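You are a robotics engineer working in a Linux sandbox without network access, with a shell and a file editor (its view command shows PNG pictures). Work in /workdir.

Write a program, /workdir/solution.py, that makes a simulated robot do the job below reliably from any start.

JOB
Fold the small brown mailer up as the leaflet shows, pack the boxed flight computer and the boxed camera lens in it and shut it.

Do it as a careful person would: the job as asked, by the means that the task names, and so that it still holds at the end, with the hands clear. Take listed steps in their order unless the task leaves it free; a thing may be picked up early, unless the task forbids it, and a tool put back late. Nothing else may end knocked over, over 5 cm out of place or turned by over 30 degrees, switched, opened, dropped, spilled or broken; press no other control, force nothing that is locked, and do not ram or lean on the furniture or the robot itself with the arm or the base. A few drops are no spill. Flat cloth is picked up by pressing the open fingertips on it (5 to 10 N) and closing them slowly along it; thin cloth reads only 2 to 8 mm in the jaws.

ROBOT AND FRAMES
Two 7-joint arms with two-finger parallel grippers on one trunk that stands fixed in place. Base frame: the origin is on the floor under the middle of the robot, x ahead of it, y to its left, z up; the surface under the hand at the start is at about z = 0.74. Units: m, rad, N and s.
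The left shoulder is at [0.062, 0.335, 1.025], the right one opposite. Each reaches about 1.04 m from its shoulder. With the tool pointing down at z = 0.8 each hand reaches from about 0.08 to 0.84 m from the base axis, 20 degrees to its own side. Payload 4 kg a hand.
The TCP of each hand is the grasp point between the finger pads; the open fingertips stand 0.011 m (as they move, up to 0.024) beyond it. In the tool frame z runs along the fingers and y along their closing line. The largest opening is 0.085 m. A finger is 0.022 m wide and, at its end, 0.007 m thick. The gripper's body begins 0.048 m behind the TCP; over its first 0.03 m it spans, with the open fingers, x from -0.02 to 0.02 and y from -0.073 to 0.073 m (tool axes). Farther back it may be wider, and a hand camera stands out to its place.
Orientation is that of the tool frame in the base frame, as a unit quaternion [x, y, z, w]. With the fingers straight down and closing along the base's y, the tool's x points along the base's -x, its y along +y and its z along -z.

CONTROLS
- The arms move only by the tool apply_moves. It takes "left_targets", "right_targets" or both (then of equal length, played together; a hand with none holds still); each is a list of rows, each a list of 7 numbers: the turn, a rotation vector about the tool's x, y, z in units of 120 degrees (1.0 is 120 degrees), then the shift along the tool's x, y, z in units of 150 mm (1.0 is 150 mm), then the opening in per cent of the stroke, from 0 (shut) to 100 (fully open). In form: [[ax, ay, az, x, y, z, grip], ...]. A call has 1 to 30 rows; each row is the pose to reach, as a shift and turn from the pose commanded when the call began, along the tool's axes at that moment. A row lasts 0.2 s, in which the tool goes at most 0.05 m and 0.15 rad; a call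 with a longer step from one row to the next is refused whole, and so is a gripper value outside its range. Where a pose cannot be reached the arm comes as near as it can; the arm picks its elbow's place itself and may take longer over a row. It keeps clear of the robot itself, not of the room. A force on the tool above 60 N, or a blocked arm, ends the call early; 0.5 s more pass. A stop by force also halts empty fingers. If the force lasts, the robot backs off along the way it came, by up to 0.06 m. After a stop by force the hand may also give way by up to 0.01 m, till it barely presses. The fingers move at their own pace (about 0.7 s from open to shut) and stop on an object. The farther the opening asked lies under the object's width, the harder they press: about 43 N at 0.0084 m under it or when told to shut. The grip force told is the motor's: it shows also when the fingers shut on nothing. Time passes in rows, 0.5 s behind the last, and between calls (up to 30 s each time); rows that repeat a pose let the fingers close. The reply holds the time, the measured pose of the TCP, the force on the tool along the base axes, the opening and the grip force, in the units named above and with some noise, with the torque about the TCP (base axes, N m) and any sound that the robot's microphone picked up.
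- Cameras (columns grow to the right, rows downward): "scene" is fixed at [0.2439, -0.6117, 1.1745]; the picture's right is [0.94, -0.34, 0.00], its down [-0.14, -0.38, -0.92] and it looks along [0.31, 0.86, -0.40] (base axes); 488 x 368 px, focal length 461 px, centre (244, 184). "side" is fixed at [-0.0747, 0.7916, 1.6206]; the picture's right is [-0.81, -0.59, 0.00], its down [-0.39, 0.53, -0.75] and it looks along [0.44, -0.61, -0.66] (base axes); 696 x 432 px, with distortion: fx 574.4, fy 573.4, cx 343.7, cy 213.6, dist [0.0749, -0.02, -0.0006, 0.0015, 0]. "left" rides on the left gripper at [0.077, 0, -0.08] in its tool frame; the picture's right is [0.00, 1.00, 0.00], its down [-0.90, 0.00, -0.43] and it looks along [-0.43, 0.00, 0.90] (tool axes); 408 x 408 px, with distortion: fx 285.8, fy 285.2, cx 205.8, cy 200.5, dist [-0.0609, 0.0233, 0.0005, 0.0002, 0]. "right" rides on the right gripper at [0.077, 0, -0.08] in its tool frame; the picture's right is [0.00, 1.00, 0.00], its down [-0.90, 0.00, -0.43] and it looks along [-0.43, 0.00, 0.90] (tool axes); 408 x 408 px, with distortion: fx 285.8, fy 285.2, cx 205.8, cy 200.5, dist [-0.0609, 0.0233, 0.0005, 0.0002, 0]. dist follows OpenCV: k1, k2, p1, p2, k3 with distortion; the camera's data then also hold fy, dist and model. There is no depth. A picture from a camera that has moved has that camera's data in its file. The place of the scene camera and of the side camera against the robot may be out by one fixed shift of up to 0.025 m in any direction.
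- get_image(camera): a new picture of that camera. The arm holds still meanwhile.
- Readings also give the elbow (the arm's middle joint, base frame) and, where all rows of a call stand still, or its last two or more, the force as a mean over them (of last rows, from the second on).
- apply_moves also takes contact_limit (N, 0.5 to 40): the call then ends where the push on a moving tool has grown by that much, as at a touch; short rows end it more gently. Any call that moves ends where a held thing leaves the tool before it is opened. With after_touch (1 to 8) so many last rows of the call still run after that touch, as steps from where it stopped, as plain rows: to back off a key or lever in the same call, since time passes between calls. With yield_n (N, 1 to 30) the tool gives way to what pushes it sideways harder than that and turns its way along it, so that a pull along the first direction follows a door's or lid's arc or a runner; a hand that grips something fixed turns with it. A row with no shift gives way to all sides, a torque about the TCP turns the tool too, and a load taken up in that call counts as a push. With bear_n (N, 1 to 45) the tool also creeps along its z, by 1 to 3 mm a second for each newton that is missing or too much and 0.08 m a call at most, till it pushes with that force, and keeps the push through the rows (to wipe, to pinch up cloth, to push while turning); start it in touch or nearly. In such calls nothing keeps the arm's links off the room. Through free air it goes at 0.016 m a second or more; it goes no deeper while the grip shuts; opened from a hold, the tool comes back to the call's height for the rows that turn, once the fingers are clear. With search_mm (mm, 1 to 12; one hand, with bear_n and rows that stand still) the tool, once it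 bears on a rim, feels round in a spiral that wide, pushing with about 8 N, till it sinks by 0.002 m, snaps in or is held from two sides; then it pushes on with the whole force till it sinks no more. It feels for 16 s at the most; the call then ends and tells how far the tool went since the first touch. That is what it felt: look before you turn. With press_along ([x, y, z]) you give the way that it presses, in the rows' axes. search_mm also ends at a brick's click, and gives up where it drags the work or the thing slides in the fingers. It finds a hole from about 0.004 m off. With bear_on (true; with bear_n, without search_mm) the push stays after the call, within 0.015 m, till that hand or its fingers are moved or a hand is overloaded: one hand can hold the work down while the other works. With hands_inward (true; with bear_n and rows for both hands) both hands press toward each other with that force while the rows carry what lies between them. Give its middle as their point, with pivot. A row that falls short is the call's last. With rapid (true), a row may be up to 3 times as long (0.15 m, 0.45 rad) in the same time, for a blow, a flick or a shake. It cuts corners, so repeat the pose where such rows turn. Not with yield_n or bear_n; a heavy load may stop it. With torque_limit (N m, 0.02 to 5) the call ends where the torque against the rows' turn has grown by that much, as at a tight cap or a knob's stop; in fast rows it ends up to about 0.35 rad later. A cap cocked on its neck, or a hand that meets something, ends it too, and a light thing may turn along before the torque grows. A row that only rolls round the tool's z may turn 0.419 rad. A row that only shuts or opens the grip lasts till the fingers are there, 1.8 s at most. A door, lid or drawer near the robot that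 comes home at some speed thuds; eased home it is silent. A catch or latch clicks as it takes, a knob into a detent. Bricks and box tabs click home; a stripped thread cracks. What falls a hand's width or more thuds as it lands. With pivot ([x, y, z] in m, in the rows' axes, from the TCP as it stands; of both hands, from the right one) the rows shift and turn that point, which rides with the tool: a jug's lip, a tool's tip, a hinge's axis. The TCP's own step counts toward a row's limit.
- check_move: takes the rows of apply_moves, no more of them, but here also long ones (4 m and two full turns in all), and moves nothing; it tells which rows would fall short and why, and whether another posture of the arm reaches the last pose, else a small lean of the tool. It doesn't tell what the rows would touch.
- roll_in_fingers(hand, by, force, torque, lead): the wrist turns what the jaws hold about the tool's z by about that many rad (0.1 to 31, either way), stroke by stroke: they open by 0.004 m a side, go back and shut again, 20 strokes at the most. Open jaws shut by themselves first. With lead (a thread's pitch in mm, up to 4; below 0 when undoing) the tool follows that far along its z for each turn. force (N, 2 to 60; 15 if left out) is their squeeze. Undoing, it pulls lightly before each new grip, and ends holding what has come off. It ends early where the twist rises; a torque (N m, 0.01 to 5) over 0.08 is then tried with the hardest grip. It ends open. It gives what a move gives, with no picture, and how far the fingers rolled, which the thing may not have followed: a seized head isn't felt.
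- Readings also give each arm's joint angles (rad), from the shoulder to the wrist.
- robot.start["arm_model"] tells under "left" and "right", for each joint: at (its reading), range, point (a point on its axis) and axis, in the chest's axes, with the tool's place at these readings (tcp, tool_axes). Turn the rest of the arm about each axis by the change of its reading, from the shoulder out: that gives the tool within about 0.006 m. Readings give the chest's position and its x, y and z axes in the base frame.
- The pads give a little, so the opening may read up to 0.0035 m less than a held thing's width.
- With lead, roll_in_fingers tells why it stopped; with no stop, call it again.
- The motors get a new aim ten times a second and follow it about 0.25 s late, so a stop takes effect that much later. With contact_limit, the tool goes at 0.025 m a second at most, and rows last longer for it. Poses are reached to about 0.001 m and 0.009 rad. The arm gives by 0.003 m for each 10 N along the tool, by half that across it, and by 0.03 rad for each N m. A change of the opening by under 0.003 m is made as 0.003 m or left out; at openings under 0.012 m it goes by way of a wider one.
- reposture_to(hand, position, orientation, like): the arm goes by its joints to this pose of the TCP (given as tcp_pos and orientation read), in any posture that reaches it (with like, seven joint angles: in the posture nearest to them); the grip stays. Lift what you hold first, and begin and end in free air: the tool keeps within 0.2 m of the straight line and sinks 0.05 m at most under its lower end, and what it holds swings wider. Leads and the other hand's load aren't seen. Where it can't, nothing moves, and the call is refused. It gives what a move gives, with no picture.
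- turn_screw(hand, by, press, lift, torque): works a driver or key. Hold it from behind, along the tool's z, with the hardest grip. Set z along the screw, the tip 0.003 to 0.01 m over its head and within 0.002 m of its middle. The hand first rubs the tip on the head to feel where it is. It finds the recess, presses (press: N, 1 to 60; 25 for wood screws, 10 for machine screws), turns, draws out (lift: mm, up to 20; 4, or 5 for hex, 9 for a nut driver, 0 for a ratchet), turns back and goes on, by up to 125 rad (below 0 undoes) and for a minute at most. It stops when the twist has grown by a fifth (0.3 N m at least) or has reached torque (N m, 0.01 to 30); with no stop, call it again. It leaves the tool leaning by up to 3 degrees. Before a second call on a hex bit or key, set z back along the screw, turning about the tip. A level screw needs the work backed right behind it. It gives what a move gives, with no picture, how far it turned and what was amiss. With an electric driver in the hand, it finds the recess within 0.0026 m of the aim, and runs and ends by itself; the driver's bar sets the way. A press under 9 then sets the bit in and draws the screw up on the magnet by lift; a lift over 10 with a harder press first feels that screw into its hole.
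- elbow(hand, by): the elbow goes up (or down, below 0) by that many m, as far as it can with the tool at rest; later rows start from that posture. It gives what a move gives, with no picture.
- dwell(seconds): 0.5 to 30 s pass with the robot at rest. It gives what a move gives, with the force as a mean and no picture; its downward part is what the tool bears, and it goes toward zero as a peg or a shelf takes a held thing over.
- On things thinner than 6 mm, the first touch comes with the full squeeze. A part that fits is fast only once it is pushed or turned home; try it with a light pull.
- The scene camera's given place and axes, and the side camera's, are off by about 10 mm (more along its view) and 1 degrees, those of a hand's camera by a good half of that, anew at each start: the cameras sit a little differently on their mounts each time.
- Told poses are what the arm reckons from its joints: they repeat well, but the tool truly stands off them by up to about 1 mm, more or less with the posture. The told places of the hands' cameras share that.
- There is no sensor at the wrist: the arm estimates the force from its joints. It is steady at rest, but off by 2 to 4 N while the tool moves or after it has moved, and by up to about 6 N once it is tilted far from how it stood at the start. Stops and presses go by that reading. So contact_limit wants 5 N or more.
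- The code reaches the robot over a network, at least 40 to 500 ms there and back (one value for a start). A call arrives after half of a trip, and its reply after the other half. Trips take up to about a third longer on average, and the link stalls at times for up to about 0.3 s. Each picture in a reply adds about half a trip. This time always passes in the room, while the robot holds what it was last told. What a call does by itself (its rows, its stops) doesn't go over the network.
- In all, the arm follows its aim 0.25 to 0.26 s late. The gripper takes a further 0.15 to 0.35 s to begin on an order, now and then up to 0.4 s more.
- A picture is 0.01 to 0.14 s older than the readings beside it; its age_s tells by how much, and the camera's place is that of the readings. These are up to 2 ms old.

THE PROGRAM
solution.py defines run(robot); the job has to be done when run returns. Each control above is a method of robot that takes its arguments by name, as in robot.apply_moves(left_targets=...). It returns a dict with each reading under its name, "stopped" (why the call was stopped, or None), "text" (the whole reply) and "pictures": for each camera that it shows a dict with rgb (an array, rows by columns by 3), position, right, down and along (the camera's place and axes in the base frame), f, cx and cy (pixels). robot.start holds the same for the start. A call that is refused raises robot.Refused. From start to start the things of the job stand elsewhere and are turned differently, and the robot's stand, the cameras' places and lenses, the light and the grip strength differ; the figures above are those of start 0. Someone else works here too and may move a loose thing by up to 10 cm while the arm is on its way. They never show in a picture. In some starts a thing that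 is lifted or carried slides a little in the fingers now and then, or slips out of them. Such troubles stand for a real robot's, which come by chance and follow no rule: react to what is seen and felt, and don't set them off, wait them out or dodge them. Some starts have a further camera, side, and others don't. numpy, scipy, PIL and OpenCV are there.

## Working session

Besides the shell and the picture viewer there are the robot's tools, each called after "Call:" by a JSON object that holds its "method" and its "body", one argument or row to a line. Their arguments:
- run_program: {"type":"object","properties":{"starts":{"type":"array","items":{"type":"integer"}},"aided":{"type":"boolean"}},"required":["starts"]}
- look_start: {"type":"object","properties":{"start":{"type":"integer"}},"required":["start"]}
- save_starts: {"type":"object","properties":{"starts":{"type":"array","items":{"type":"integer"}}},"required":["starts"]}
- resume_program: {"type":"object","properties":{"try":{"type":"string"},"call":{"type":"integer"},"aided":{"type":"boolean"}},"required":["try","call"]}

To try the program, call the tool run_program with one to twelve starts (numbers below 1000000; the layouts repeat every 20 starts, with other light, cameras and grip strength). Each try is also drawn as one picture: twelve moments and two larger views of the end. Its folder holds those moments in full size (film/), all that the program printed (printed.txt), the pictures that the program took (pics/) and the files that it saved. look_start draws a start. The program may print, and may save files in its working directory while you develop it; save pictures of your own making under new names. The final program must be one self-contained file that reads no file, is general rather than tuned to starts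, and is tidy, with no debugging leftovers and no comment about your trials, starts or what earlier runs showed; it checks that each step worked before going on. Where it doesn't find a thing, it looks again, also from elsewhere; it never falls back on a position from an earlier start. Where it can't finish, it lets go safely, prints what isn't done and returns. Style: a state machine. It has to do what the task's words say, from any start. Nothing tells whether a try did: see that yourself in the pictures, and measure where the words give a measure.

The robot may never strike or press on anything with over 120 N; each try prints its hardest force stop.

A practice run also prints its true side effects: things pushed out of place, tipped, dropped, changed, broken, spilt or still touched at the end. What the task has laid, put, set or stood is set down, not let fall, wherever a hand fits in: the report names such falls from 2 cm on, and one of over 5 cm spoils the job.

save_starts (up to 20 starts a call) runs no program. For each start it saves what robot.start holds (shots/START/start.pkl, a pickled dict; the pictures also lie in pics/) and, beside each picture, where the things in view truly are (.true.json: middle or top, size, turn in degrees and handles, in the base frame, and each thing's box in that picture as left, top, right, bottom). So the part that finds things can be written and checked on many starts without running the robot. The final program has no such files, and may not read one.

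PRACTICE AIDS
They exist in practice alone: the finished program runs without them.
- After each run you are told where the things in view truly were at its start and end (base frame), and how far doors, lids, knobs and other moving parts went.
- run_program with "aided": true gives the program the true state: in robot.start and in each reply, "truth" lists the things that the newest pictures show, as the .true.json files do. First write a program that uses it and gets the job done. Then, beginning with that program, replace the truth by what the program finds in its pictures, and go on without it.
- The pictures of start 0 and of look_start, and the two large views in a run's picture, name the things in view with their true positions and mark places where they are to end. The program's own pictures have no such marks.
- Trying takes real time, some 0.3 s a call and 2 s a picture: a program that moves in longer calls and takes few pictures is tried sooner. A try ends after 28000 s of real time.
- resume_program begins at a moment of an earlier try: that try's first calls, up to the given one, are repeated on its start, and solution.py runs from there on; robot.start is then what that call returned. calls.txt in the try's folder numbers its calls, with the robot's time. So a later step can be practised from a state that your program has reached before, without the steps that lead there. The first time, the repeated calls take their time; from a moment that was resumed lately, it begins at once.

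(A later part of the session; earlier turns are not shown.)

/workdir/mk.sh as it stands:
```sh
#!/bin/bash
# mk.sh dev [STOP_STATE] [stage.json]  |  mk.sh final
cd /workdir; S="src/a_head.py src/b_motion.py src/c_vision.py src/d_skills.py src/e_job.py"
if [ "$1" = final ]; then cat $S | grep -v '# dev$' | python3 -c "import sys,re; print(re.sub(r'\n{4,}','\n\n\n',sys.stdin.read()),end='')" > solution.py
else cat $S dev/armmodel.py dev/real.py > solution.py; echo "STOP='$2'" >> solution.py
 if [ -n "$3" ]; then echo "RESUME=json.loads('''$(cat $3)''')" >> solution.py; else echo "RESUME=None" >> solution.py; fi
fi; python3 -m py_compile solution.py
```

```bash
cd /workdir; cat dev/real.py dev/vis.py dev/ed.py dev/stub.py
```

```text
# ======== dev wrapper (logs truth when aided; never steers by it)
import pickle,time,json
def short(n): return ''.join(w[0] for w in n.replace('lid wing','wing').replace('tuck flap','tuck').split())
class Dev(Job):
    T={}; n=0; dump=[]
    def __init__(s,robot):
        np.set_printoptions(suppress=True,linewidth=200)
        robot.start.setdefault('arm_model',ARM_MODEL); robot.start.setdefault('chest position',[0,0,1.0245])
        s.calls=0; s.t0=time.time()
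        for nm in ('apply_moves','get_image','dwell','reposture_to'):
            def w(f=getattr(robot,nm),nm=nm,**k):
                o=f(**k); s.calls+=1
                if nm=='get_image':
                    for t in o.get('truth') or []: s.T[t['name'].replace('small brown mailer','').strip()]=s.fresh[t['name'].replace('small brown mailer','').strip()]=t
                else:
                    s.fresh={}
                    for l in o['text'].split('\n'):
                        if 'heard' in l: print('   ',s.calls,l)
                    if o['stopped'] and 'contact_limit' not in k: print('   ',s.calls,'stopped',str(o['stopped'])[:110])
                return o
            setattr(robot,nm,w)
        s.fresh={}; s.aided=bool(robot.start.get('truth'))
        super().__init__(robot); s.hands.note=lambda sd,*a: print('   ',s.calls,HAND[sd],*a)
    def tpose(s):
        T=s.fresh
        if '' not in T: return None
        c=np.array(T['']['centre'])*1000; yaw=T['']['yaw']+90
        if 'left outer wall' in T and 'right outer wall' in T:
            d=np.array(T['left outer wall']['pivot'])-T['right outer wall']['pivot']; yaw=np.degrees(np.arctan2(-d[0],d[1]))
        return np.array([c[0],c[1],wrap(yaw)])
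    def angles(s): return {short(n):t['now'] for n,t in s.fresh.items() if 'now' in t}
    def seen(s,tag,views,what=None):
        m=s.mailer; tp=s.tpose(); A=s.angles(); t=''
        if tag=='pick':
            tr=s.T.get(what.name); print(s.calls,'pick',what.colour,what.place.round(),'err',tr and np.r_[what.place[:2]-np.array(tr['centre'][:2])*1000,wrap(what.place[2]-tr['yaw'],180)].round(1)); return
        for h in m.blank.names[1:]:
            k=short(h)
            if (what and h in what) or (k in A and abs(A[k]-m[h])>6): t+=f" {k}{m[h]:.0f}"+(f"/{A[k]:.0f}" if k in A else '')
        print(s.calls,tag,m.place.round().astype(int),'err',None if tp is None else (m.place-tp).round(1),f'q{m.quality(views):.2f}',[round(float(m.quality([v])),2) for v in views] if tag=='survey' else '',t)
        pickle.dump(dict(state=m.state,tp=tp,A=A,what=what,prev=getattr(s,'prev',None),T=dict(s.fresh),views=[({**v.picture,'rgb':np.uint8(v.picture['rgb'])},v.mount.copy()) for v in views]),open(f'look_{s.calls:04d}.pkl','wb')); s.prev=m.state.copy()
    def log(s,tag,side=None):
        t=''
        if side: k=moved(s.hands.key[side],s.hands.lag(side)); x,y,a=s.mailer.place; t=f"{np.r_[turned(-a,k[:2]-[x,y]),k[2]].round().astype(int)} F{s.hands.read(side,'force').round().astype(int)} w{s.hands.opening(side):.0f}"
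        if s.aided and tag not in('push','grip','down'):
            s.robot.get_image(camera='scene'); tp=s.tpose()
            t+=f" box{None if tp is None else (tp-s.mailer.place).round().astype(int)} "+' '.join(f'{k}{v:.0f}' for k,v in sorted(s.angles().items()) if abs(v)>1.5 and not(list(State).index(s.step)>7 and k[1:] in('fe','be','ow','wt','iw')))
        print(s.calls,' ',tag,t)
    def stage(s):
        print(f"== {s.step.name} call {s.calls} t{s.hands.reading.get('clock')} real {time.time()-s.t0:.0f} cpu {time.process_time():.0f}")
        H=s.hands
        json.dump(dict(step=s.step.name,state=s.mailer.state.tolist(),mounts={k:v.tolist() for k,v in s.mounts.items()},foot=s.foot,holding={k:v for k,v in s.holding.items()},parts=[(None if p.place is None else p.place.tolist(),bool(p.packed)) for p in s.parts],key={k:v.tolist() for k,v in H.key.items()},aim={k:[a.tolist() for a in v] for k,v in H.aim.items()},call=s.calls),open(f'stage_{s.step.name}_{s.failures}.json','w'))
        if s.step.name==STOP: raise SystemExit
        s.hands.wait(0.5)
    def restore(s,d):
        s.step=State[d['step']]; s.mailer.state=np.array(d['state']); s.foot=d['foot']; s.holding={int(k):v for k,v in d['holding'].items()}; s.calls=d['call']+1
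        for k,v in d['mounts'].items(): s.mounts[k][:]=v
        for p,(pl,pk) in zip(s.parts,d['parts']): p.place,p.packed=np.array(pl),pk
        s.hands.key={int(k):np.array(v) for k,v in d['key'].items()}; s.hands.aim={int(k):tuple(np.array(a) for a in v) for k,v in d['aim'].items()}
def run(robot):
    d=Dev(robot)
    if RESUME: d.restore(RESUME)
    try: d.run()
    except SystemExit: pass
    print('end',d.hands.reading.get('clock'),f'real {time.time()-d.t0:.0f} cpu {time.process_time():.0f}')
import pickle,json,time,glob,sys
for f in('a_head','b_motion','c_vision'): exec(open(f'/workdir/src/{f}.py').read())
np.set_printoptions(suppress=True,linewidth=200,precision=1)
def overlay(v,m,k=2,state=None):
    im=cv2.resize(np.uint8(np.clip(v.rgb[...,::-1],0,255)),None,fx=k,fy=k,interpolation=cv2.INTER_CUBIC)
    n,p,a=m.blank.edges(m.state if state is None else state,v.pose()[0])
    if len(n):
        px,nr,sc=v.line(p,a); s,c=v.support(px,nr,1.0)
        for q,s_,c_ in zip(px,s,c):
            if abs(q).max()<2000: cv2.circle(im,tuple(np.round(((q+.5)*k-.5)*16).astype(int)),12,(255,0,0) if c_<.5 else (0,200,0) if s_>.2 else (0,0,255),-1,cv2.LINE_AA,4)
    return im
def sheet(ims,cols=3,path='/tmp/a.png'):
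    h=max(i.shape[0] for i in ims); w=max(i.shape[1] for i in ims); ims=[cv2.copyMakeBorder(i,0,h-i.shape[0],0,w-i.shape[1],0) for i in ims]
    ims+=[ims[0]*0]*(-len(ims)%cols); cv2.imwrite(path,np.vstack([np.hstack(ims[i:i+cols]) for i in range(0,len(ims),cols)]))
def start(i):
    S=pickle.load(open(f'/workdir/shots/{i}/start.pkl','rb')); T={}
    for f in glob.glob(f'/workdir/shots/{i}/pics/*.true.json'):
        t=json.load(open(f)); T.update({x['name'].replace('small brown mailer','').strip():x for x in (t if isinstance(t,list) else t['things'])})
    return S,T
def tdict(tr): return {x['name'].replace('small brown mailer','').strip():x for x in tr or []}
def tpose(T):
    t=T['']; c=np.array(t['centre'])*1000; yaw=t['yaw']+90
    for a,b,o in (('left inner wall','right inner wall',-90),('left outer wall','right outer wall',-90)):
        if a in T and b in T and (abs(T[a]['now'])+abs(T[b]['now'])<2 or 'outer' in a): d=np.array(T[a]['pivot'])-T[b]['pivot']; yaw=np.degrees(np.arctan2(d[1],d[0]))+o; break
    return np.array([c[0],c[1],wrap(yaw)])
def sub(f,*pairs):
    f='/workdir/src/'+f; s=open(f).read()
    for a,b in pairs:
        assert s.count(a)==1,(a,s.count(a)); s=s.replace(a,b)
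    open(f,'w').write(s)
def between(f,a,b,new):
    f='/workdir/src/'+f; s=open(f).read(); i=s.index(a); j=s.index(b,i); open(f,'w').write(s[:i]+new+s[j:])
"""Kinematic stub: flow, row limits and arm costs, with faked vision."""
import sys,pickle,time,json,glob
for f in('a_head','b_motion','c_vision','d_skills','e_job'): exec(open(f'/workdir/src/{f}.py').read())
np.set_printoptions(suppress=True,linewidth=200,precision=2)
class Stub:
    class Refused(Exception): pass
    def __init__(s,i):
        S=s.S=pickle.load(open(f'/workdir/shots/{i}/start.pkl','rb')); s.t=0; s.calls=0; s.rep=0
        s.arm={h:Arm(S['arm_model'][h],np.array(S['chest position']),sd) for sd,h in HAND.items()}
        s.p={h:(np.array(S[h+'_tcp_pos']),Rotation.from_quat(S[h+'_orientation']).as_matrix()) for h in s.arm}
        s.q={h:np.array(S[h+'_joint angles']) for h in s.arm}; s.w={h:.085 for h in s.arm}; s.worst={}; s.start={**S,**s.reply()}; s.floor={h:0 for h in s.arm}
    def reply(s,stopped=None,text=''):
        o=dict(stopped=stopped,text=text,clock=round(s.t)); s.calls+=1
        for h in s.arm: o.update({h+'_tcp_pos':s.p[h][0],h+'_orientation':Rotation.from_matrix(s.p[h][1]).as_quat(),h+'_grip_width':s.w[h],h+'_joint angles':s.q[h],h+'_force':np.zeros(3)})
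        return o
    def apply_moves(s,**k):
        for h in s.arm:
            rows=k.get(h+'_targets')
            if not rows: continue
            assert len(rows)<=30; p0,R0=s.p[h]
            if 'contact_limit' in k and k['contact_limit']<10: rows=rows[:max(1,len(rows)//2)]
            for r in np.array(rows):
                p,R=p0+R0@r[3:6]*.15,R0@rotation(r[:3]*120)
                assert np.linalg.norm(p-s.p[h][0])<=.05 and np.linalg.norm(rotation_vector(R.T@s.p[h][1]))<=.15 and 0<=r[6]<=100,(h,r,p-s.p[h][0],rotation_vector(R.T@s.p[h][1]))
                s.p[h]=p,R; w=r[6]*.00085; s.w[h]=w if w>0 else .008
                if h=='left' and abs(w-.046)<1e-4 or h=='right' and abs(w-.040)<1e-4: s.w[h]=w+.005
                key=key_of(1,1000*p+R[:,2]*fingertip_reach(0)-[0,0,TABLE_Z],R,0)
                q,c=s.arm[h].reach(s.q[h][None],key,3); s.q[h]=q[0]; s.t+=.2
                if c[0]>s.worst.get(h,(0,))[0]: s.worst[h]=(round(float(c[0]),2),q[0].round(1).tolist(),key[:6].round().tolist())
        s.t+=.6
        return s.reply('touch' if k.get('contact_limit',10)<10 else None,'click' if k.get('bear_n')==28 else '')
    def dwell(s,seconds): s.t+=seconds; return s.reply()
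    def reposture_to(s,hand,position,like,orientation):
        s.q[hand]=np.array(like); s.p[hand]=np.array(position),Rotation.from_quat(orientation).as_matrix(); s.t+=8; s.rep+=1; return s.reply()
class Flow(Job):
    def __init__(s,i,foot):
        super().__init__(Stub(i)); s.f=foot; s.T={}; s.pics=0
        for f in glob.glob(f'/workdir/shots/{i}/pics/*.true.json'):
            t=json.load(open(f)); s.T.update({x['name']:x for x in (t if isinstance(t,list) else t['things'])})
        s.hands.note=lambda sd,*a: print('    ',s.step.name,HAND[sd],*a)
        for p in s.parts: p.find=lambda v:True; p.shows_in=lambda m,v:True
    def view(s,c): s.pics+=1
    def survey(s):
        for side in HAND: s.hands.park(side)
        s.mailer.state[:2]=WORK_AREA; s.views_from_round_about(WORK_AREA); s.foot=s.f
        g=lambda t,o=0:np.array([t['centre'][0]*1000,t['centre'][1]*1000,wrap(t['yaw']+o)])
        s.mailer.state[:3]=g(s.T['small brown mailer'],90)
        for p in s.parts: p.place=g(s.T[p.name])
    def slide(s,c): s.pending=c; super().slide(c)
    def look(s,hinges=None,views=None):
        s.pics+=3
        if getattr(s,'pending',None) is not None and s.hands.key[1][2]>200: s.mailer.state[:3]+=s.pending*.9; s.pending=None; s.out.append('slide')
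        for h,l in (hinges or {}).items(): s.mailer[h]=np.mean(l)
    def set_down(s,p,spot): s.out.append(f'{p.colour}{p.place[:2].round()}>{spot.round()}'); super().set_down(p,spot)
    def seen(s,*a): pass
    def log(s,*a): pass
    def stage(s):
        w={h:v for h,v in s.robot.worst.items() if v[0]>1.7}
        if w: print('   before',s.step.name,w)
        s.robot.worst={}
FEET=[750,750,750,700,800,750,700,650,650,700,650,650,700,650,750,650,750,700,700,650]
if __name__=='__main__':
  for i in map(int,sys.argv[1:]):
    t=time.time(); f=Flow(i,FEET[i]+3); f.out=[]; f.run(); f.stage(); print(i,FEET[i],f.mailer.place,*f.out,'t',round(f.robot.t),'calls',f.robot.calls,'rep',f.robot.rep,'pics',f.pics,f'cpu {time.time()-t:.0f}')
```

```bash
cd /workdir; ./mk.sh dev
```

```text
(no output)
```

Call:
{"method": "run_program", "body": {
  "starts": [6,9,7,4],
  "aided": true
}}

```text
start 6: the program ran to its end; ended at 1512 s after 551 calls; force stops 0; side effects: none; picture: runs/042_start6/film.png
truly, at the start (base frame, m): small brown mailer middle [0.428, 0.009, 0.741], turned -82.0 degrees; boxed flight computer middle [0.388, 0.304, 0.748], turned -28.0 degrees; small brown mailer inside top [0.432, 0.01, 0.743], turned -82.0 degrees; boxed camera lens middle [0.397, -0.291, 0.748], turned 134.0 degrees; small brown mailer right inner wall middle [0.453, -0.172, 0.741], turned to -0.0 degrees (shut 90.0, open 0.0); small brown mailer right wall top middle [0.448, -0.14, 0.741], turned to -0.0 degrees (shut 90.0, open 0.0); small brown mailer right back ear middle [0.521, -0.086, 0.741], turned to 0.0 degrees (shut 90.0, open 0.0); small brown mailer right outer wall middle [0.444, -0.108, 0.741], turned to -0.0 degrees (shut 90.0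, open 0.0); small brown mailer right lid wing middle [0.6, -0.067, 0.741], turned to 0.0 degrees (shut 90.0, open 0.0); small brown mailer right front ear middle [0.364, -0.108, 0.741], turned to -0.0 degrees (shut 90.0, open 0.0); small brown mailer back wall middle [0.508, 0.02, 0.741], turned to -0.0 degrees (shut 90.0, open 0.0); small brown mailer left inner wall middle [0.404, 0.191, 0.741], turned to -0.0 degrees (shut 90.0, open 0.0); small brown mailer left wall top middle [0.408, 0.159, 0.741], turned to -0.0 degrees (shut 90.0, open 0.0); small brown mailer lid middle [0.587, 0.031, 0.741], turned to -0.0 degrees (shut 90.0, open 0.0); small brown mailer left outer wall middle [0.412, 0.126, 0.741], turned to -0.0 degrees (shut 90.0, open 0.0); small brown mailer left back ear middle [0.493, 0.127, 0.741], turned to 0.0 degrees (shut 90.0, open 0.0)
truly, at the end (base frame, m): small brown mailer middle [0.49, -0.012, 0.741], turned -87.0 degrees; boxed flight computer middle [0.501, -0.054, 0.751], turned -176.0 degrees; small brown mailer inside top [0.494, -0.012, 0.743], turned -87.0 degrees; boxed camera lens middle [0.491, 0.025, 0.751], turned -177.0 degrees; small brown mailer right wall top middle [0.495, -0.098, 0.8], turned to 91.1 degrees (shut 90.0, open 0.0); small brown mailer right front ear middle [0.466, -0.099, 0.77], turned to 89.4 degrees (shut 90.0, open 0.0); small brown mailer left wall top middle [0.485, 0.073, 0.801], turned to 87.4 degrees (shut 90.0, open 0.0); small brown mailer right outer wall middle [0.495, -0.101, 0.771], turned to 89.5 degrees (shut 90.0, open 0.0); small brown mailer right inner wall middle [0.495, -0.094, 0.772], turned to 88.2 degrees (shut 90.0, open 0.0); small brown mailer right lid wing middle [0.496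, -0.088, 0.777], turned to 93.1 degrees (shut 90.0, open 0.0); small brown mailer right back ear middle [0.523, -0.096, 0.769], turned to 89.5 degrees (shut 90.0, open 0.0); small brown mailer left outer wall middle [0.485, 0.076, 0.771], turned to 89.5 degrees (shut 90.0, open 0.0); small brown mailer left front ear middle [0.456, 0.071, 0.77], turned to 89.4 degrees (shut 90.0, open 0.0); small brown mailer left inner wall middle [0.485, 0.069, 0.772], turned to 91.9 degrees (shut 90.0, open 0.0); small brown mailer left lid wing middle [0.487, 0.062, 0.777], turned to 96.4 degrees (shut 90.0, open 0.0); small brown mailer left back ear middle [0.514, 0.074, 0.769], turned to 89.5 degrees (shut 90.0, open 0.0)
truly, parts that move: small brown mailer right inner wall turns from 90 (shut) to 0 (open) degrees: -0 at the start, -0 to 128 on the way, 88.2 at the end; small brown mailer right wall top turns from 90 (shut) to 0 (open) degrees: -0 at the start, -0 to 95 on the way, 91.1 at the end; small brown mailer right back ear turns from 90 (shut) to 0 (open) degrees: 0 at the start, -38.8 to 151.1 on the way, 89.5 at the end; small brown mailer right outer wall turns from 90 (shut) to 0 (open) degrees: -0 at the start, -0.1 to 90.6 on the way, 89.5 at the end; small brown mailer right lid wing turns from 90 (shut) to 0 (open) degrees: 0 at the start, 0 to 158.3 on the way, 93.1 at the end; small brown mailer right front ear turns from 90 (shut) to 0 (open) degrees: -0 at the start, -61.9 to 159.8 on the way, 89.4 at the end; small brown mailer back wall turns from 90 (shut) to 0 (open) degrees: -0 at the start, -0.1 to 151 on the way, 91.2 at the end; small brown mailer left inner wall turns from 90 (shut) to 0 (open) degrees: -0 at the start, -0 to 125.9 on the way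, 91.9 at the end
.8  0.1]
408 pick blue [386. 305. -28.] err [-2.1  1.1 -0.3]
412   grip [-91 319   9] F[-1  0  1] w51
414   grip [-19  -9 108] F[ 0 -2  0] w51
417 look [492  -9   2] err [ 2.4 -3.1  0.1] q0.57   liw96/89
418   grip [  3 -31  31] F[ 0 -3  0] w51
419   down [  7 -36  19] F[ 0 -3  2] w51
    422 left lag False [-0.9  0.6  0. ]
    425 left lag False [ 0.1  0.8 -0.2]
429 look [491 -12   2] err [ 0.5 -5.4  0. ] q0.59   liw96/89
== PACK_LENS call 429 t1155.9 real 1601 cpu 66
434 pick red [ 400. -294.  134.] err [ 2.6 -2.6  0.3]
438   grip [-101 -277    9] F[ 1 -1  1] w46
440   grip [-20  11 106] F[ 0 -2 -1] w46
443 look [490 -11   2] err [ 0.2 -3.9  0.1] q0.59   liw96/89 rfe83/89
444   grip [ 1 34 31] F[0 0 0] w46
445   down [ 6 39 17] F[0 0 1] w46
    448 right lag False [ 0.4 -0.9 -1.6]
454 look [490 -11   2] err [-0.2 -3.5  0.2] q0.63   liw96/89 rfe83/89
== LEFT_WING call 454 t1211.2 real 1656 cpu 68
461 look [490 -12   2] err [ 0.1 -4.7  0.3] q0.55   rfe83/89
    466 left lag False [ 0.8  0.4 -0.2]
471   wing [30 43 97] F[ 0 -2 -1] w0 box[0 3 0] l-2 lw164
    473 left lag False [-1.4 -0.8  0.7]
481 look [489 -12   3] err [-0.2 -2.6  0.1] q0.63   lw98/98 liw96/89 rfe82/89 rwt98/92
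== RIGHT_WING call 481 t1287.1 real 1767 cpu 71
    485 left lag False [-0.3 -0.7  0.1]
489 look [490 -10   3] err [ 1.1 -1.1 -0.4] q0.58   lbe100/89 liw97/89 rfe81/89 rwt98/92
    494 right lag False [ 0.7  0.  -0.5]
499   wing [ 29 -44  98] F[ 0 -2  1] w0 box[ 0 -1  1] l-2 lw97 rw157
    501 right lag False [-0.6 -0.   0.9]
505 look [492 -10   3] err [ 1.8  1.7 -0.1] q0.61   lbe98/90 rw98 rwt99/91
== TUCK call 505 t1366.8 real 1879 cpu 75
511   tuck [ 16   0 139] F[-1  0  3] w0 box[-2 -2  0] bw89 fw90 l-2 lw96 rw93 t122
    513 right lag False [-0.7 -0.3 -1. ]
521 look [489 -15   3] err [-0.6 -2.6  0.2] q0.64   t64/65 rfe80/89 rwt98/91
== SHUT call 521 t1415.0 real 1953 cpu 77
    522 right awkward 2.18 12.49
528 look [491 -12   4] err [0.9 0.3 0.7] q0.56   lbe97/89 rwt97/91
531   wedge [ 23  -3 146] F[ 1 -1  2] w30 box[ 0  0 -1] bw90 l2 lw96 rw93 t117
534   swung [-38  -2  74] F[ 1 -2  1] w30 box[ 2  0 -1] fw90 l63 lw96 rw93 t116
537   pressed [-25  -2  66] F[0 1 4] w47 box[-1 -1 -1] bw91 fw89 l86 lw96 rw93 t94
543   home [-38   0  57] F[ 1 -3 15] w0 box[-1  0 -1] bw91 fw89 l92 lw96 rw93 t88
    547 right lag False [-0.   0.3 -0.8]
551 look [491 -13   4] err [ 1.1 -1.2  0.7] q0.63   l91 lbe97/90 rfe79/89 rwt99/91
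The mailer is folded, packed and shut.
end 1510.1 real 2058 cpu 80

start 9: the program ran to its end; ended at 2485 s after 1062 calls; force stops 0; side effects: none; picture: runs/042_start9/film.png
truly, at the start (base frame, m): small brown mailer middle [0.439, -0.08, 0.741], turned 22.0 degrees; boxed flight computer middle [0.465, 0.26, 0.748], turned 2.0 degrees; small brown mailer inside top [0.437, -0.076, 0.743], turned 22.0 degrees; boxed camera lens middle [0.397, -0.323, 0.748], turned -8.0 degrees; small brown mailer right lid wing middle [0.471, 0.106, 0.741], turned to 0.0 degrees (shut 90.0, open 0.0); small brown mailer tuck flap middle [0.352, 0.14, 0.741], turned to -0.0 degrees (shut 90.0, open 0.0); small brown mailer lid middle [0.38, 0.069, 0.741], turned to -0.0 degrees (shut 90.0, open 0.0); small brown mailer right back ear middle [0.509, 0.034, 0.741], turned to 0.0 degrees (shut 90.0, open 0.0); small brown mailer back wall middle [0.409, -0.004, 0.741], turned to -0.0 degrees (shut 90.0, open 0.0); small brown mailer left front ear middle [0.368, -0.194, 0.741], turned to -0.0 degrees (shut 90.0, open 0.0); small brown mailer left lid wing middle [0.288, 0.033, 0.741], turned to 0.0 degrees (shut 90.0, open 0.0); small brown mailer front wall middle [0.469, -0.155, 0.741], turned to 0.0 degrees (shut 90.0, open 0.0); small brown mailer right outer wall middle [0.549, -0.037, 0.741], turned to -0.0 degrees (shut 90.0, open 0.0); small brown mailer right wall top middle [0.579, -0.024, 0.741], turned to -0.0 degrees (shut 90.0, open 0.0); small brown mailer left back ear middle [0.31, -0.046, 0.741], turned to 0.0 degrees (shut 90.0, open 0.0); small brown mailer left outer wall middle [0.329, -0.123, 0.741], turned to -0.0 degrees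 (shut 90.0, open 0.0)
truly, at the end (base frame, m): small brown mailer middle [0.623, 0.006, 0.741], turned -89.0 degrees; boxed flight computer middle [0.618, -0.036, 0.751], turned -178.0 degrees; small brown mailer inside top [0.627, 0.006, 0.743], turned -89.0 degrees; boxed camera lens middle [0.619, 0.056, 0.751], turned 179.0 degrees; small brown mailer left lid wing middle [0.62, 0.08, 0.813], turned to 96.3 degrees (shut 90.0, open 0.0); small brown mailer left wall top middle [0.622, 0.091, 0.801], turned to 87.9 degrees (shut 90.0, open 0.0); small brown mailer left front ear middle [0.593, 0.09, 0.769], turned to 89.4 degrees (shut 90.0, open 0.0); small brown mailer right lid wing middle [0.621, -0.07, 0.813], turned to 94.1 degrees (shut 90.0, open 0.0); small brown mailer right wall top middle [0.624, -0.08, 0.801], turned to 90.2 degrees (shut 90.0, open 0.0); small brown mailer right front ear middle [0.595, -0.08, 0.769], turned to 89.4 degrees (shut 90.0, open 0.0); small brown mailer tuck flap middle [0.571, 0.005, 0.846], turned to 68.5 degrees (shut 90.0, open 0.0); small brown mailer left outer wall middle [0.622, 0.094, 0.771], turned to 89.5 degrees (shut 90.0, open 0.0); small brown mailer left inner wall middle [0.622, 0.087, 0.772], turned to 91.4 degrees (shut 90.0, open 0.0); small brown mailer right outer wall middle [0.624, -0.083, 0.771], turned to 89.5 degrees (shut 90.0, open 0.0); small brown mailer right inner wall middle [0.624, -0.076, 0.772], turned to 89.1 degrees (shut 90.0, open 0.0); small brown mailer left back ear middle [0.651, 0.091, 0.769], turned to 89.5 degrees (shut 90.0, open 0.0)
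truly, parts that move: small brown mailer right lid wing turns from 90 (shut) to 0 (open) degrees: 0 at the start, 0 to 159.7 on the way, 94.1 at the end; small brown mailer tuck flap turns from 90 (shut) to 0 (open) degrees: -0 at the start, -0 to 120.9 on the way, 68.5 at the end; small brown mailer lid turns from 90 (shut) to 0 (open) degrees: -0 at the start, -2.2 to 85.5 on the way, 52.5 at the end; small brown mailer right back ear turns from 90 (shut) to 0 (open) degrees: 0 at the start, -33.4 to 150.5 on the way, 89.5 at the end; small brown mailer back wall turns from 90 (shut) to 0 (open) degrees: -0 at the start, -0.1 to 149.7 on the way, 91.3 at the end; small brown mailer left front ear turns from 90 (shut) to 0 (open) degrees: -0 at the start, -55.7 to 152 on the way, 89.4 at the end; small brown mailer left lid wing turns from 90 (shut) to 0 (open) degrees: 0 at the start, 0 to 162.3 on the way, 96.3 at the end; small brown mailer front wall turns from 90 (shut) to 0 (open) degrees: 0 at the start, 0 to 154.1 on the way, 90.5 at the end
ach).
891   failed  box[ 4 -2  0] bw91 fw90 l56 lw96 rw94 t116
918 look [497   2   2] err [ 0.1  0.3 -0.1] q0.66   l28 lfe97/89 lbe99/89
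== SHUT call 918 t2091.9 real 2737 cpu 139
925 look [497   3   2] err [-0.1  1.2 -0.3] q0.66  
928   wedge [-12   0 123] F[1 0 2] w31 box[26  0 -1] bw91 fw90 l40 lw96 rw94 t79
930   swung [-36  -1  74] F[1 1 3] w31 box[25  0  0] fw90 l68 lw96 rw94 t75
933   pressed [-23  -1  67] F[1 0 4] w47 box[20  0  1] fw91 l85 lw96 rw94 t56
939   home [-38   0  32] F[ 0 -2  0] w0 box[37  0  0] fw91 l81 lw96 rw94 t76
944 look [538   5   2] err [-0.  1. -0.] q0.65   l52 lfe97/89 lbe99/90
Could not shut the lid: the lid stands at 52 degrees.
945   failed  box[ 0 -1  0] lw96 rw94 t68
    951 left lag False [0.9 0.5 0.3]
    957 left lag False [-1.1 -0.3 -0.6]
    962 right lag False [-0.3 -0.6 -0.7]
    970 right lag False [-0.5 -0.  -0.7]
    973 right lag False [ 0.4 -0.5  1.2]
975 look [538   4   2] err [ 0.4 -0.2  0.2] q0.66   l50 lfe97/89 lbe100/90 row97/90
== SHUT call 975 t2241.3 real 2878 cpu 146
    979 right lag False [ 0.2 -0.7  0.3]
983 look [537   4   1] err [-0.5 -0.1 -0.8] q0.58   lfe97/89
986   wedge [-30   0  94] F[1 1 2] w31 box[29  0  0] fw91 l58 lw96 rw94 t70
988   swung [-36   0  73] F[0 1 3] w31 box[29  0  1] fw91 l69 lw96 rw94 t69
991   pressed [-22   0  68] F[0 0 4] w46 box[28  0  1] fw91 l86 lw96 rw94 t56
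997   home [-38   1  41] F[-1  0  2] w0 box[39  1  0] fw91 l77 lw96 rw94 t74
1002 look [579   6   1] err [-0.3  1.3 -0.3] q0.64   l52 lfe97/89 lbe100/90 row99/90
Could not shut the lid: the lid stands at 52 degrees.
1003   failed  box[ 0 -1  0] lw96 rw94 t68
    1005 right lag False [ 0.1 -0.8 -0.2]
    1013 left lag False [0.3 0.3 0.7]
    1031 right lag False [-0.6 -0.5  0.5]
1033 look [579   5   1] err [-0.2  0.  -0.1] q0.65   l52 lfe97/89 lbe99/90 row98/90
== SHUT call 1033 t2406.5 real 3041 cpu 154
1040 look [579   4   1] err [ 0.2 -0.9 -0.3] q0.63   lfe97/89 liw97/91
1043   wedge [-32   1  92] F[1 0 2] w31 box[28  1  0] fw91 l60 lw96 rw94 t68
1045   swung [-37   0  73] F[1 1 2] w31 box[28  1  0] fw91 l68 lw96 rw94 t69
1048   pressed [-24   1  67] F[ 0 -1  4] w49 box[27  1  0] bw91 fw91 l78 lw98 rw94 t68
1054   home [-38   0  32] F[0 0 3] w0 box[40  2  0] fw90 l78 lw96 rw94 t76
1059 look [624   7   1] err [ 0.8  0.9 -0. ] q0.62   l52 lfe97/89 lbe99/90 liw98/91
Could not shut the lid: the lid stands at 52 degrees.
1060   failed  box[-1 -1  0] lw96 rw94 t68
Not done: shut the lid.
end 2485.4 real 3125 cpu 157

start 7: the program ran to its end; ended at 1985 s after 768 calls; force stops 2, the hardest at 60 N; side effects: none; picture: runs/042_start7/film.png
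truly, at the start (base frame, m): small brown mailer middle [0.37, 0.044, 0.741], turned -91.0 degrees; boxed flight computer middle [0.373, 0.339, 0.748], turned 91.0 degrees; small brown mailer inside top [0.374, 0.044, 0.743], turned -91.0 degrees; boxed camera lens middle [0.363, -0.263, 0.748], turned -74.0 degrees; small brown mailer right lid wing middle [0.528, -0.058, 0.741], turned to 0.0 degrees (shut 90.0, open 0.0); small brown mailer right back ear middle [0.447, -0.065, 0.741], turned to 0.0 degrees (shut 90.0, open 0.0); small brown mailer right inner wall middle [0.366, -0.139, 0.741], turned to -0.0 degrees (shut 90.0, open 0.0); small brown mailer right wall top middle [0.366, -0.107, 0.741], turned to -0.0 degrees (shut 90.0, open 0.0); small brown mailer right outer wall middle [0.367, -0.074, 0.741], turned to -0.0 degrees (shut 90.0, open 0.0); small brown mailer lid middle [0.53, 0.04, 0.741], turned to -0.0 degrees (shut 90.0, open 0.0); small brown mailer left inner wall middle [0.374, 0.227, 0.741], turned to -0.0 degrees (shut 90.0, open 0.0); small brown mailer back wall middle [0.451, 0.042, 0.741], turned to -0.0 degrees (shut 90.0, open 0.0); small brown mailer tuck flap middle [0.606, 0.038, 0.741], turned to -0.0 degrees (shut 90.0, open 0.0); small brown mailer left wall top middle [0.374, 0.195, 0.741], turned to -0.0 degrees (shut 90.0, open 0.0); small brown mailer left back ear middle [0.452, 0.149, 0.741], turned to 0.0 degrees (shut 90.0, open 0.0); small brown mailer left outer wall middle [0.373, 0.162, 0.741], turned to -0.0 degrees (shut 90.0, open 0.0)
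truly, at the end (base frame, m): small brown mailer middle [0.478, 0.001, 0.741], turned -91.0 degrees; boxed flight computer middle [0.483, -0.036, 0.751], turned -1.0 degrees; small brown mailer inside top [0.482, 0.001, 0.743], turned -91.0 degrees; small brown mailer left wall top middle [0.479, 0.086, 0.801], turned to 86.9 degrees (shut 90.0, open 0.0); small brown mailer right wall top middle [0.477, -0.084, 0.8], turned to 91.4 degrees (shut 90.0, open 0.0); small brown mailer left outer wall middle [0.479, 0.09, 0.771], turned to 89.5 degrees (shut 90.0, open 0.0); small brown mailer left front ear middle [0.45, 0.087, 0.77], turned to 89.4 degrees (shut 90.0, open 0.0); small brown mailer right outer wall middle [0.477, -0.087, 0.771], turned to 89.5 degrees (shut 90.0, open 0.0); small brown mailer right front ear middle [0.448, -0.084, 0.77], turned to 89.4 degrees (shut 90.0, open 0.0); small brown mailer left inner wall middle [0.479, 0.083, 0.772], turned to 92.4 degrees (shut 90.0, open 0.0); small brown mailer left lid wing middle [0.48, 0.077, 0.777], turned to 94.3 degrees (shut 90.0, open 0.0); small brown mailer right inner wall middle [0.477, -0.08, 0.772], turned to 87.9 degrees (shut 90.0, open 0.0); small brown mailer right lid wing middle [0.478, -0.074, 0.777], turned to 94.4 degrees (shut 90.0, open 0.0); small brown mailer left back ear middle [0.508, 0.086, 0.769], turned to 89.5 degrees (shut 90.0, open 0.0); small brown mailer right back ear middle [0.506, -0.084, 0.769], turned to 89.5 degrees (shut 90.0, open 0.0); small brown mailer lid middle [0.479, 0.001, 0.798], turned to 91.5 degrees (shut 90.0, open 0.0)
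truly, parts that move: small brown mailer right lid wing turns from 90 (shut) to 0 (open) degrees: 0 at the start, 0 to 158.9 on the way, 94.4 at the end; small brown mailer right back ear turns from 90 (shut) to 0 (open) degrees: 0 at the start, -35.9 to 150.6 on the way, 89.5 at the end; small brown mailer right inner wall turns from 90 (shut) to 0 (open) degrees: -0 at the start, -0 to 126.1 on the way, 87.9 at the end; small brown mailer right wall top turns from 90 (shut) to 0 (open) degrees: -0 at the start, -0 to 94.8 on the way, 91.4 at the end; small brown mailer right outer wall turns from 90 (shut) to 0 (open) degrees: -0 at the start, -0.1 to 90.5 on the way, 89.5 at the end; small brown mailer lid turns from 90 (shut) to 0 (open) degrees: -0 at the start, -2.6 to 91.5 on the way, 91.5 at the end; small brown mailer left inner wall turns from 90 (shut) to 0 (open) degrees: -0 at the start, -0 to 126.7 on the way, 92.4 at the end; small brown mailer back wall turns from 90 (shut) to 0 (open) degrees: -0 at the start, -0.1 to 150.3 on the way, 91.2 at the end
] F[ 0  0 -2] w52
602   down [  5 -35  19] F[1 0 0] w52
    607 left lag False [-0.8  0.5  0.1]
611 look [474   1   0] err [-1.2 -0.9  0.3] q0.64   lfe97/89
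== PACK_LENS call 611 t1582.7 real 2039 cpu 97
616 pick red [ 362. -262.  106.] err [-1.   1.2 -0.4]
620   grip [-113 -263    9] F[ 3 -1 -2] w46
622   grip [-20  11 106] F[ 3 -1  0] w46
625 look [476   0   0] err [ 1.1 -1.6  0.3] q0.59   lfe97/89
626   grip [ 1 34 29] F[ 5  0 -1] w46
627   down [ 4 37 18] F[3 0 2] w46
    630 right lag False [ 0.7 -0.5  0.9]
    633 right lag False [-0.5 -0.2 -1.6]
637 look [475   2   0] err [-1.5 -0.4 -0.3] q0.65   lfe97/89 lbe96/89
== LEFT_WING call 637 t1631.9 real 2095 cpu 99
644 look [476   2   0] err [0.2 0.1 0.3] q0.61   lfe97/89
653   wing [30 44 97] F[0 2 0] w0 box[ 1 -1 -1] l-3 lw159
    659 right lag False [-0.1  0.1 -0.8]
663 look [475   1   0] err [-1.2 -0.1 -0.4] q0.69   lfe97/89 lbe96/89 lw100/95
== RIGHT_WING call 663 t1699.5 real 2199 cpu 103
    667 left lag False [-0.2 -0.6 -0.5]
671 look [475   3   0] err [-0.5  2.1 -0.2] q0.65   lfe97/89 lbe96/89
680   wing [ 30 -44  98] F[5 0 0] w0 box[ 2 -1  0] l-2 lw94 rw159
685 look [475   1  -1] err [-1.4  0.3 -1.1] q0.66   lfe97/89 lbe96/89 rw28
Could not turn in the lid's right wing: the right wing stands at 28 degrees.
686   failed  box[1 0 1] bw90 fw90 lw94 t31
    691 left lag False [-0.   0.9 -0.1]
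    693 left lag False [ 0.8 -0.7 -0.2]
    699 left lag False [-0.8 -0.6  0.3]
    702 left lag False [ 0.6  0.8 -0.1]
715 look [474   2   0] err [-1.7 -0.4 -0. ] q0.67   lfe96/89 rw94/95 rwt85/92
== TUCK call 715 t1839.3 real 2370 cpu 109
721 look [476   4   0] err [-0.5  1.6 -0.3] q0.66   lfe96/89 rwt85/92
728   tuck [ 16   0 139] F[2 1 2] w0 box[ 0 -3  0] bw89 fw90 l-2 lw94 rw94 t120
    730 right lag False [-0.6  0.6  0. ]
738 look [474   0  -1] err [-1.7 -1.1 -0.3] q0.71   t61/63 lfe96/89 rwt84/92
== SHUT call 738 t1893.7 real 2441 cpu 111
745 look [475   1   0] err [-0.7  0.3 -0.4] q0.63   rwt84/92
748   wedge [ 24  -1 147] F[1 2 0] w32 box[2 0 0] bw90 fw90 l2 lw94 rw94 t115
751   swung [-37  -2  74] F[ 4 -1  2] w32 box[ 4 -1 -1] bw91 fw90 l62 lw94 rw94 t113
754   pressed [-25  -1  65] F[2 1 2] w47 box[ 3  0 -1] bw91 fw89 l86 lw94 rw94 t93
760   home [-38   0  57] F[-2 -3 16] w0 box[ 3  0 -1] bw91 fw89 l92 lw94 rw94 t88
    764 right lag False [ 0.8  0.5 -0.4]
768 look [477   1   0] err [-1.4  0.3  0.3] q0.70   l94/92 lfe96/89 rwt84/91
The mailer is folded, packed and shut.
end 1983.8 real 2550 cpu 115

start 4: the program ran to its end; ended at 2070 s after 800 calls; force stops 0; side effects: none; picture: runs/042_start4/film.png
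truly, at the start (base frame, m): small brown mailer middle [0.469, -0.171, 0.741], turned -65.0 degrees; boxed flight computer middle [0.512, 0.182, 0.748], turned 27.0 degrees; small brown mailer inside top [0.473, -0.169, 0.743], turned -65.0 degrees; boxed camera lens middle [0.523, -0.445, 0.748], turned 163.0 degrees; small brown mailer right inner wall middle [0.548, -0.336, 0.741], turned to -0.0 degrees (shut 90.0, open 0.0); small brown mailer left inner wall middle [0.391, -0.006, 0.741], turned to -0.0 degrees (shut 90.0, open 0.0); small brown mailer left wall top middle [0.405, -0.034, 0.741], turned to -0.0 degrees (shut 90.0, open 0.0); small brown mailer right wall top middle [0.534, -0.307, 0.741], turned to -0.0 degrees (shut 90.0, open 0.0); small brown mailer left outer wall middle [0.419, -0.064, 0.741], turned to -0.0 degrees (shut 90.0, open 0.0); small brown mailer right outer wall middle [0.52, -0.277, 0.741], turned to -0.0 degrees (shut 90.0, open 0.0); small brown mailer right front ear middle [0.444, -0.302, 0.741], turned to -0.0 degrees (shut 90.0, open 0.0); small brown mailer left front ear middle [0.351, -0.108, 0.741], turned to -0.0 degrees (shut 90.0, open 0.0); small brown mailer left back ear middle [0.495, -0.04, 0.741], turned to 0.0 degrees (shut 90.0, open 0.0); small brown mailer right back ear middle [0.587, -0.234, 0.741], turned to 0.0 degrees (shut 90.0, open 0.0); small brown mailer left lid wing middle [0.572, -0.013, 0.741], turned to 0.0 degrees (shut 90.0, open 0.0); small brown mailer front wall middle [0.396, -0.205, 0.741], turned to 0.0 degrees (shut 90.0, open 0.0)
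truly, at the end (base frame, m): small brown mailer middle [0.493, -0.006, 0.741], turned -89.0 degrees; boxed flight computer middle [0.497, -0.042, 0.751], turned 1.0 degrees; small brown mailer inside top [0.497, -0.005, 0.743], turned -89.0 degrees; boxed camera lens middle [0.497, 0.034, 0.751], turned -179.0 degrees; small brown mailer right wall top middle [0.495, -0.091, 0.8], turned to 91.0 degrees (shut 90.0, open 0.0); small brown mailer left wall top middle [0.492, 0.08, 0.801], turned to 86.6 degrees (shut 90.0, open 0.0); small brown mailer right outer wall middle [0.495, -0.094, 0.771], turned to 89.5 degrees (shut 90.0, open 0.0); small brown mailer right inner wall middle [0.495, -0.087, 0.772], turned to 88.3 degrees (shut 90.0, open 0.0); small brown mailer right lid wing middle [0.496, -0.08, 0.777], turned to 95.6 degrees (shut 90.0, open 0.0); small brown mailer left front ear middle [0.462, 0.079, 0.77], turned to 89.4 degrees (shut 90.0, open 0.0); small brown mailer left outer wall middle [0.491, 0.083, 0.771], turned to 89.5 degrees (shut 90.0, open 0.0); small brown mailer right back ear middle [0.523, -0.09, 0.769], turned to 89.5 degrees (shut 90.0, open 0.0); small brown mailer left inner wall middle [0.492, 0.076, 0.772], turned to 92.7 degrees (shut 90.0, open 0.0); small brown mailer left lid wing middle [0.493, 0.07, 0.777], turned to 93.5 degrees (shut 90.0, open 0.0); small brown mailer left back ear middle [0.52, 0.08, 0.769], turned to 89.5 degrees (shut 90.0, open 0.0); small brown mailer lid middle [0.493, -0.006, 0.798], turned to 91.5 degrees (shut 90.0, open 0.0)
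truly, parts that move: small brown mailer right inner wall turns from 90 (shut) to 0 (open) degrees: -0 at the start, -0 to 126.3 on the way, 88.3 at the end; small brown mailer left inner wall turns from 90 (shut) to 0 (open) degrees: -0 at the start, -0 to 124.7 on the way, 92.7 at the end; small brown mailer left wall top turns from 90 (shut) to 0 (open) degrees: -0 at the start, -0 to 94.9 on the way, 86.6 at the end; small brown mailer right wall top turns from 90 (shut) to 0 (open) degrees: -0 at the start, -0 to 94.9 on the way, 91 at the end; small brown mailer left outer wall turns from 90 (shut) to 0 (open) degrees: -0 at the start, -0.1 to 90.5 on the way, 89.5 at the end; small brown mailer right outer wall turns from 90 (shut) to 0 (open) degrees: -0 at the start, -0 to 90.5 on the way, 89.5 at the end; small brown mailer right front ear turns from 90 (shut) to 0 (open) degrees: -0 at the start, -60.8 to 152.8 on the way, 89.4 at the end; small brown mailer left front ear turns from 90 (shut) to 0 (open) degrees: -0 at the start, -60.8 to 155 on the way, 89.4 at the end
[493  -2   1] err [-0.4  1.   0.6] q0.61   lfe96/89
635   grip [  0 -31  31] F[0 0 0] w52
636   down [  5 -35  19] F[-1  1  1] w52
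    639 left lag False [-0.9 -0.5 -0. ]
    642 left lag False [0.8 0.6 0.9]
646 look [492  -4   1] err [-0.5 -0.8 -0.1] q0.66   lfe96/89 lbe95/89
== PACK_LENS call 646 t1668.0 real 2085 cpu 107
651 pick red [ 522. -444.  -17.] err [-1.4  0.7  0.5]
655   grip [  25 -440    9] F[ 1 -2 -4] w46
657   grip [-20  12 106] F[ 0 -2 -2] w46
660 look [493  -3   1] err [-0.2 -0.1 -0.2] q0.62   riw92/86
661   grip [ 1 34 29] F[ 1  0 -2] w46
662   down [ 4 37 18] F[ 1 -1  1] w46
    667 right lag False [ 1.9  0.2 -0.2]
671 look [493  -4   1] err [-0.1 -1.1  0.2] q0.63   riw92/86
== LEFT_WING call 671 t1717.6 real 2136 cpu 110
    673 right lag False [-1.7  0.4  0.5]
677 look [492  -4   0] err [-0.6 -0.7  0.2] q0.64   riw92/86
686   wing [30 44 97] F[-1 -1  0] w0 box[ 1 -1  0] l-2 lw158
    692 right lag False [ 0.9 -0.2  0.3]
696 look [491  -4   1] err [-0.5 -1.3  0.2] q0.64   lw95/94
== RIGHT_WING call 696 t1786.2 real 2244 cpu 113
703 look [492  -3   1] err [ 0.2  0.2 -0. ] q0.55  
712   wing [ 30 -44  97] F[ 1 -2 -3] w0 box[ 1 -1  0] l-2 lw94 rw160
717 look [492  -5   1] err [ 0.3 -0.   0.1] q0.61   rw34
Could not turn in the lid's right wing: the right wing stands at 34 degrees.
718   failed  box[0 0 0] bw90 fw90 lw94 t31
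    719 right lag False [ 0.1  0.9 -0.2]
    730 left lag False [-0.8 -0.2  0.2]
    733 left lag False [ 1.   0.6 -0.3]
    736 right lag False [ 0.6 -0.6 -0. ]
747 look [492  -6   1] err [ 0.1 -0.9 -0.1] q0.68   rw97/96
== TUCK call 747 t1926.4 real 2430 cpu 119
    750 left lag False [-0.6 -1.1 -0.4]
754 look [492  -5   1] err [0.3 0.3 0.3] q0.60  
761   tuck [ 16   0 139] F[-2  2  1] w0 box[ 1 -1  0] bw89 fw90 lw94 rw96 t120
770 look [492  -7   1] err [-0.8 -0.9  0.2] q0.68   t61/63 riw95/88
== SHUT call 770 t1982.8 real 2505 cpu 122
    771 right awkward 2.4 12.31
    774 right lag False [-0.7 -0.2 -0.5]
778 look [491  -8   1] err [-1.7 -1.5  0.1] q0.65   riw96/88
781   wedge [ 26   1 147] F[0 0 5] w31 box[2 2 0] bw89 fw90 l2 lw94 rw96 t115
784   swung [-35   0  74] F[ 0  0 -1] w32 box[5 2 0] bw91 fw90 l61 lw94 rw96 t115
787   pressed [-22   1  66] F[-1  0  1] w47 box[2 2 0] bw91 fw89 l86 lw94 rw96 t94
793   home [-37   1  57] F[-3 -3 14] w0 box[2 2 0] bw91 fw89 l92 lw94 rw96 t88
800 look [492  -8   1] err [-0.7 -1.6 -0.3] q0.66   l93/92 riw95/88
The mailer is folded, packed and shut.
end 2068.5 real 2601 cpu 125
```

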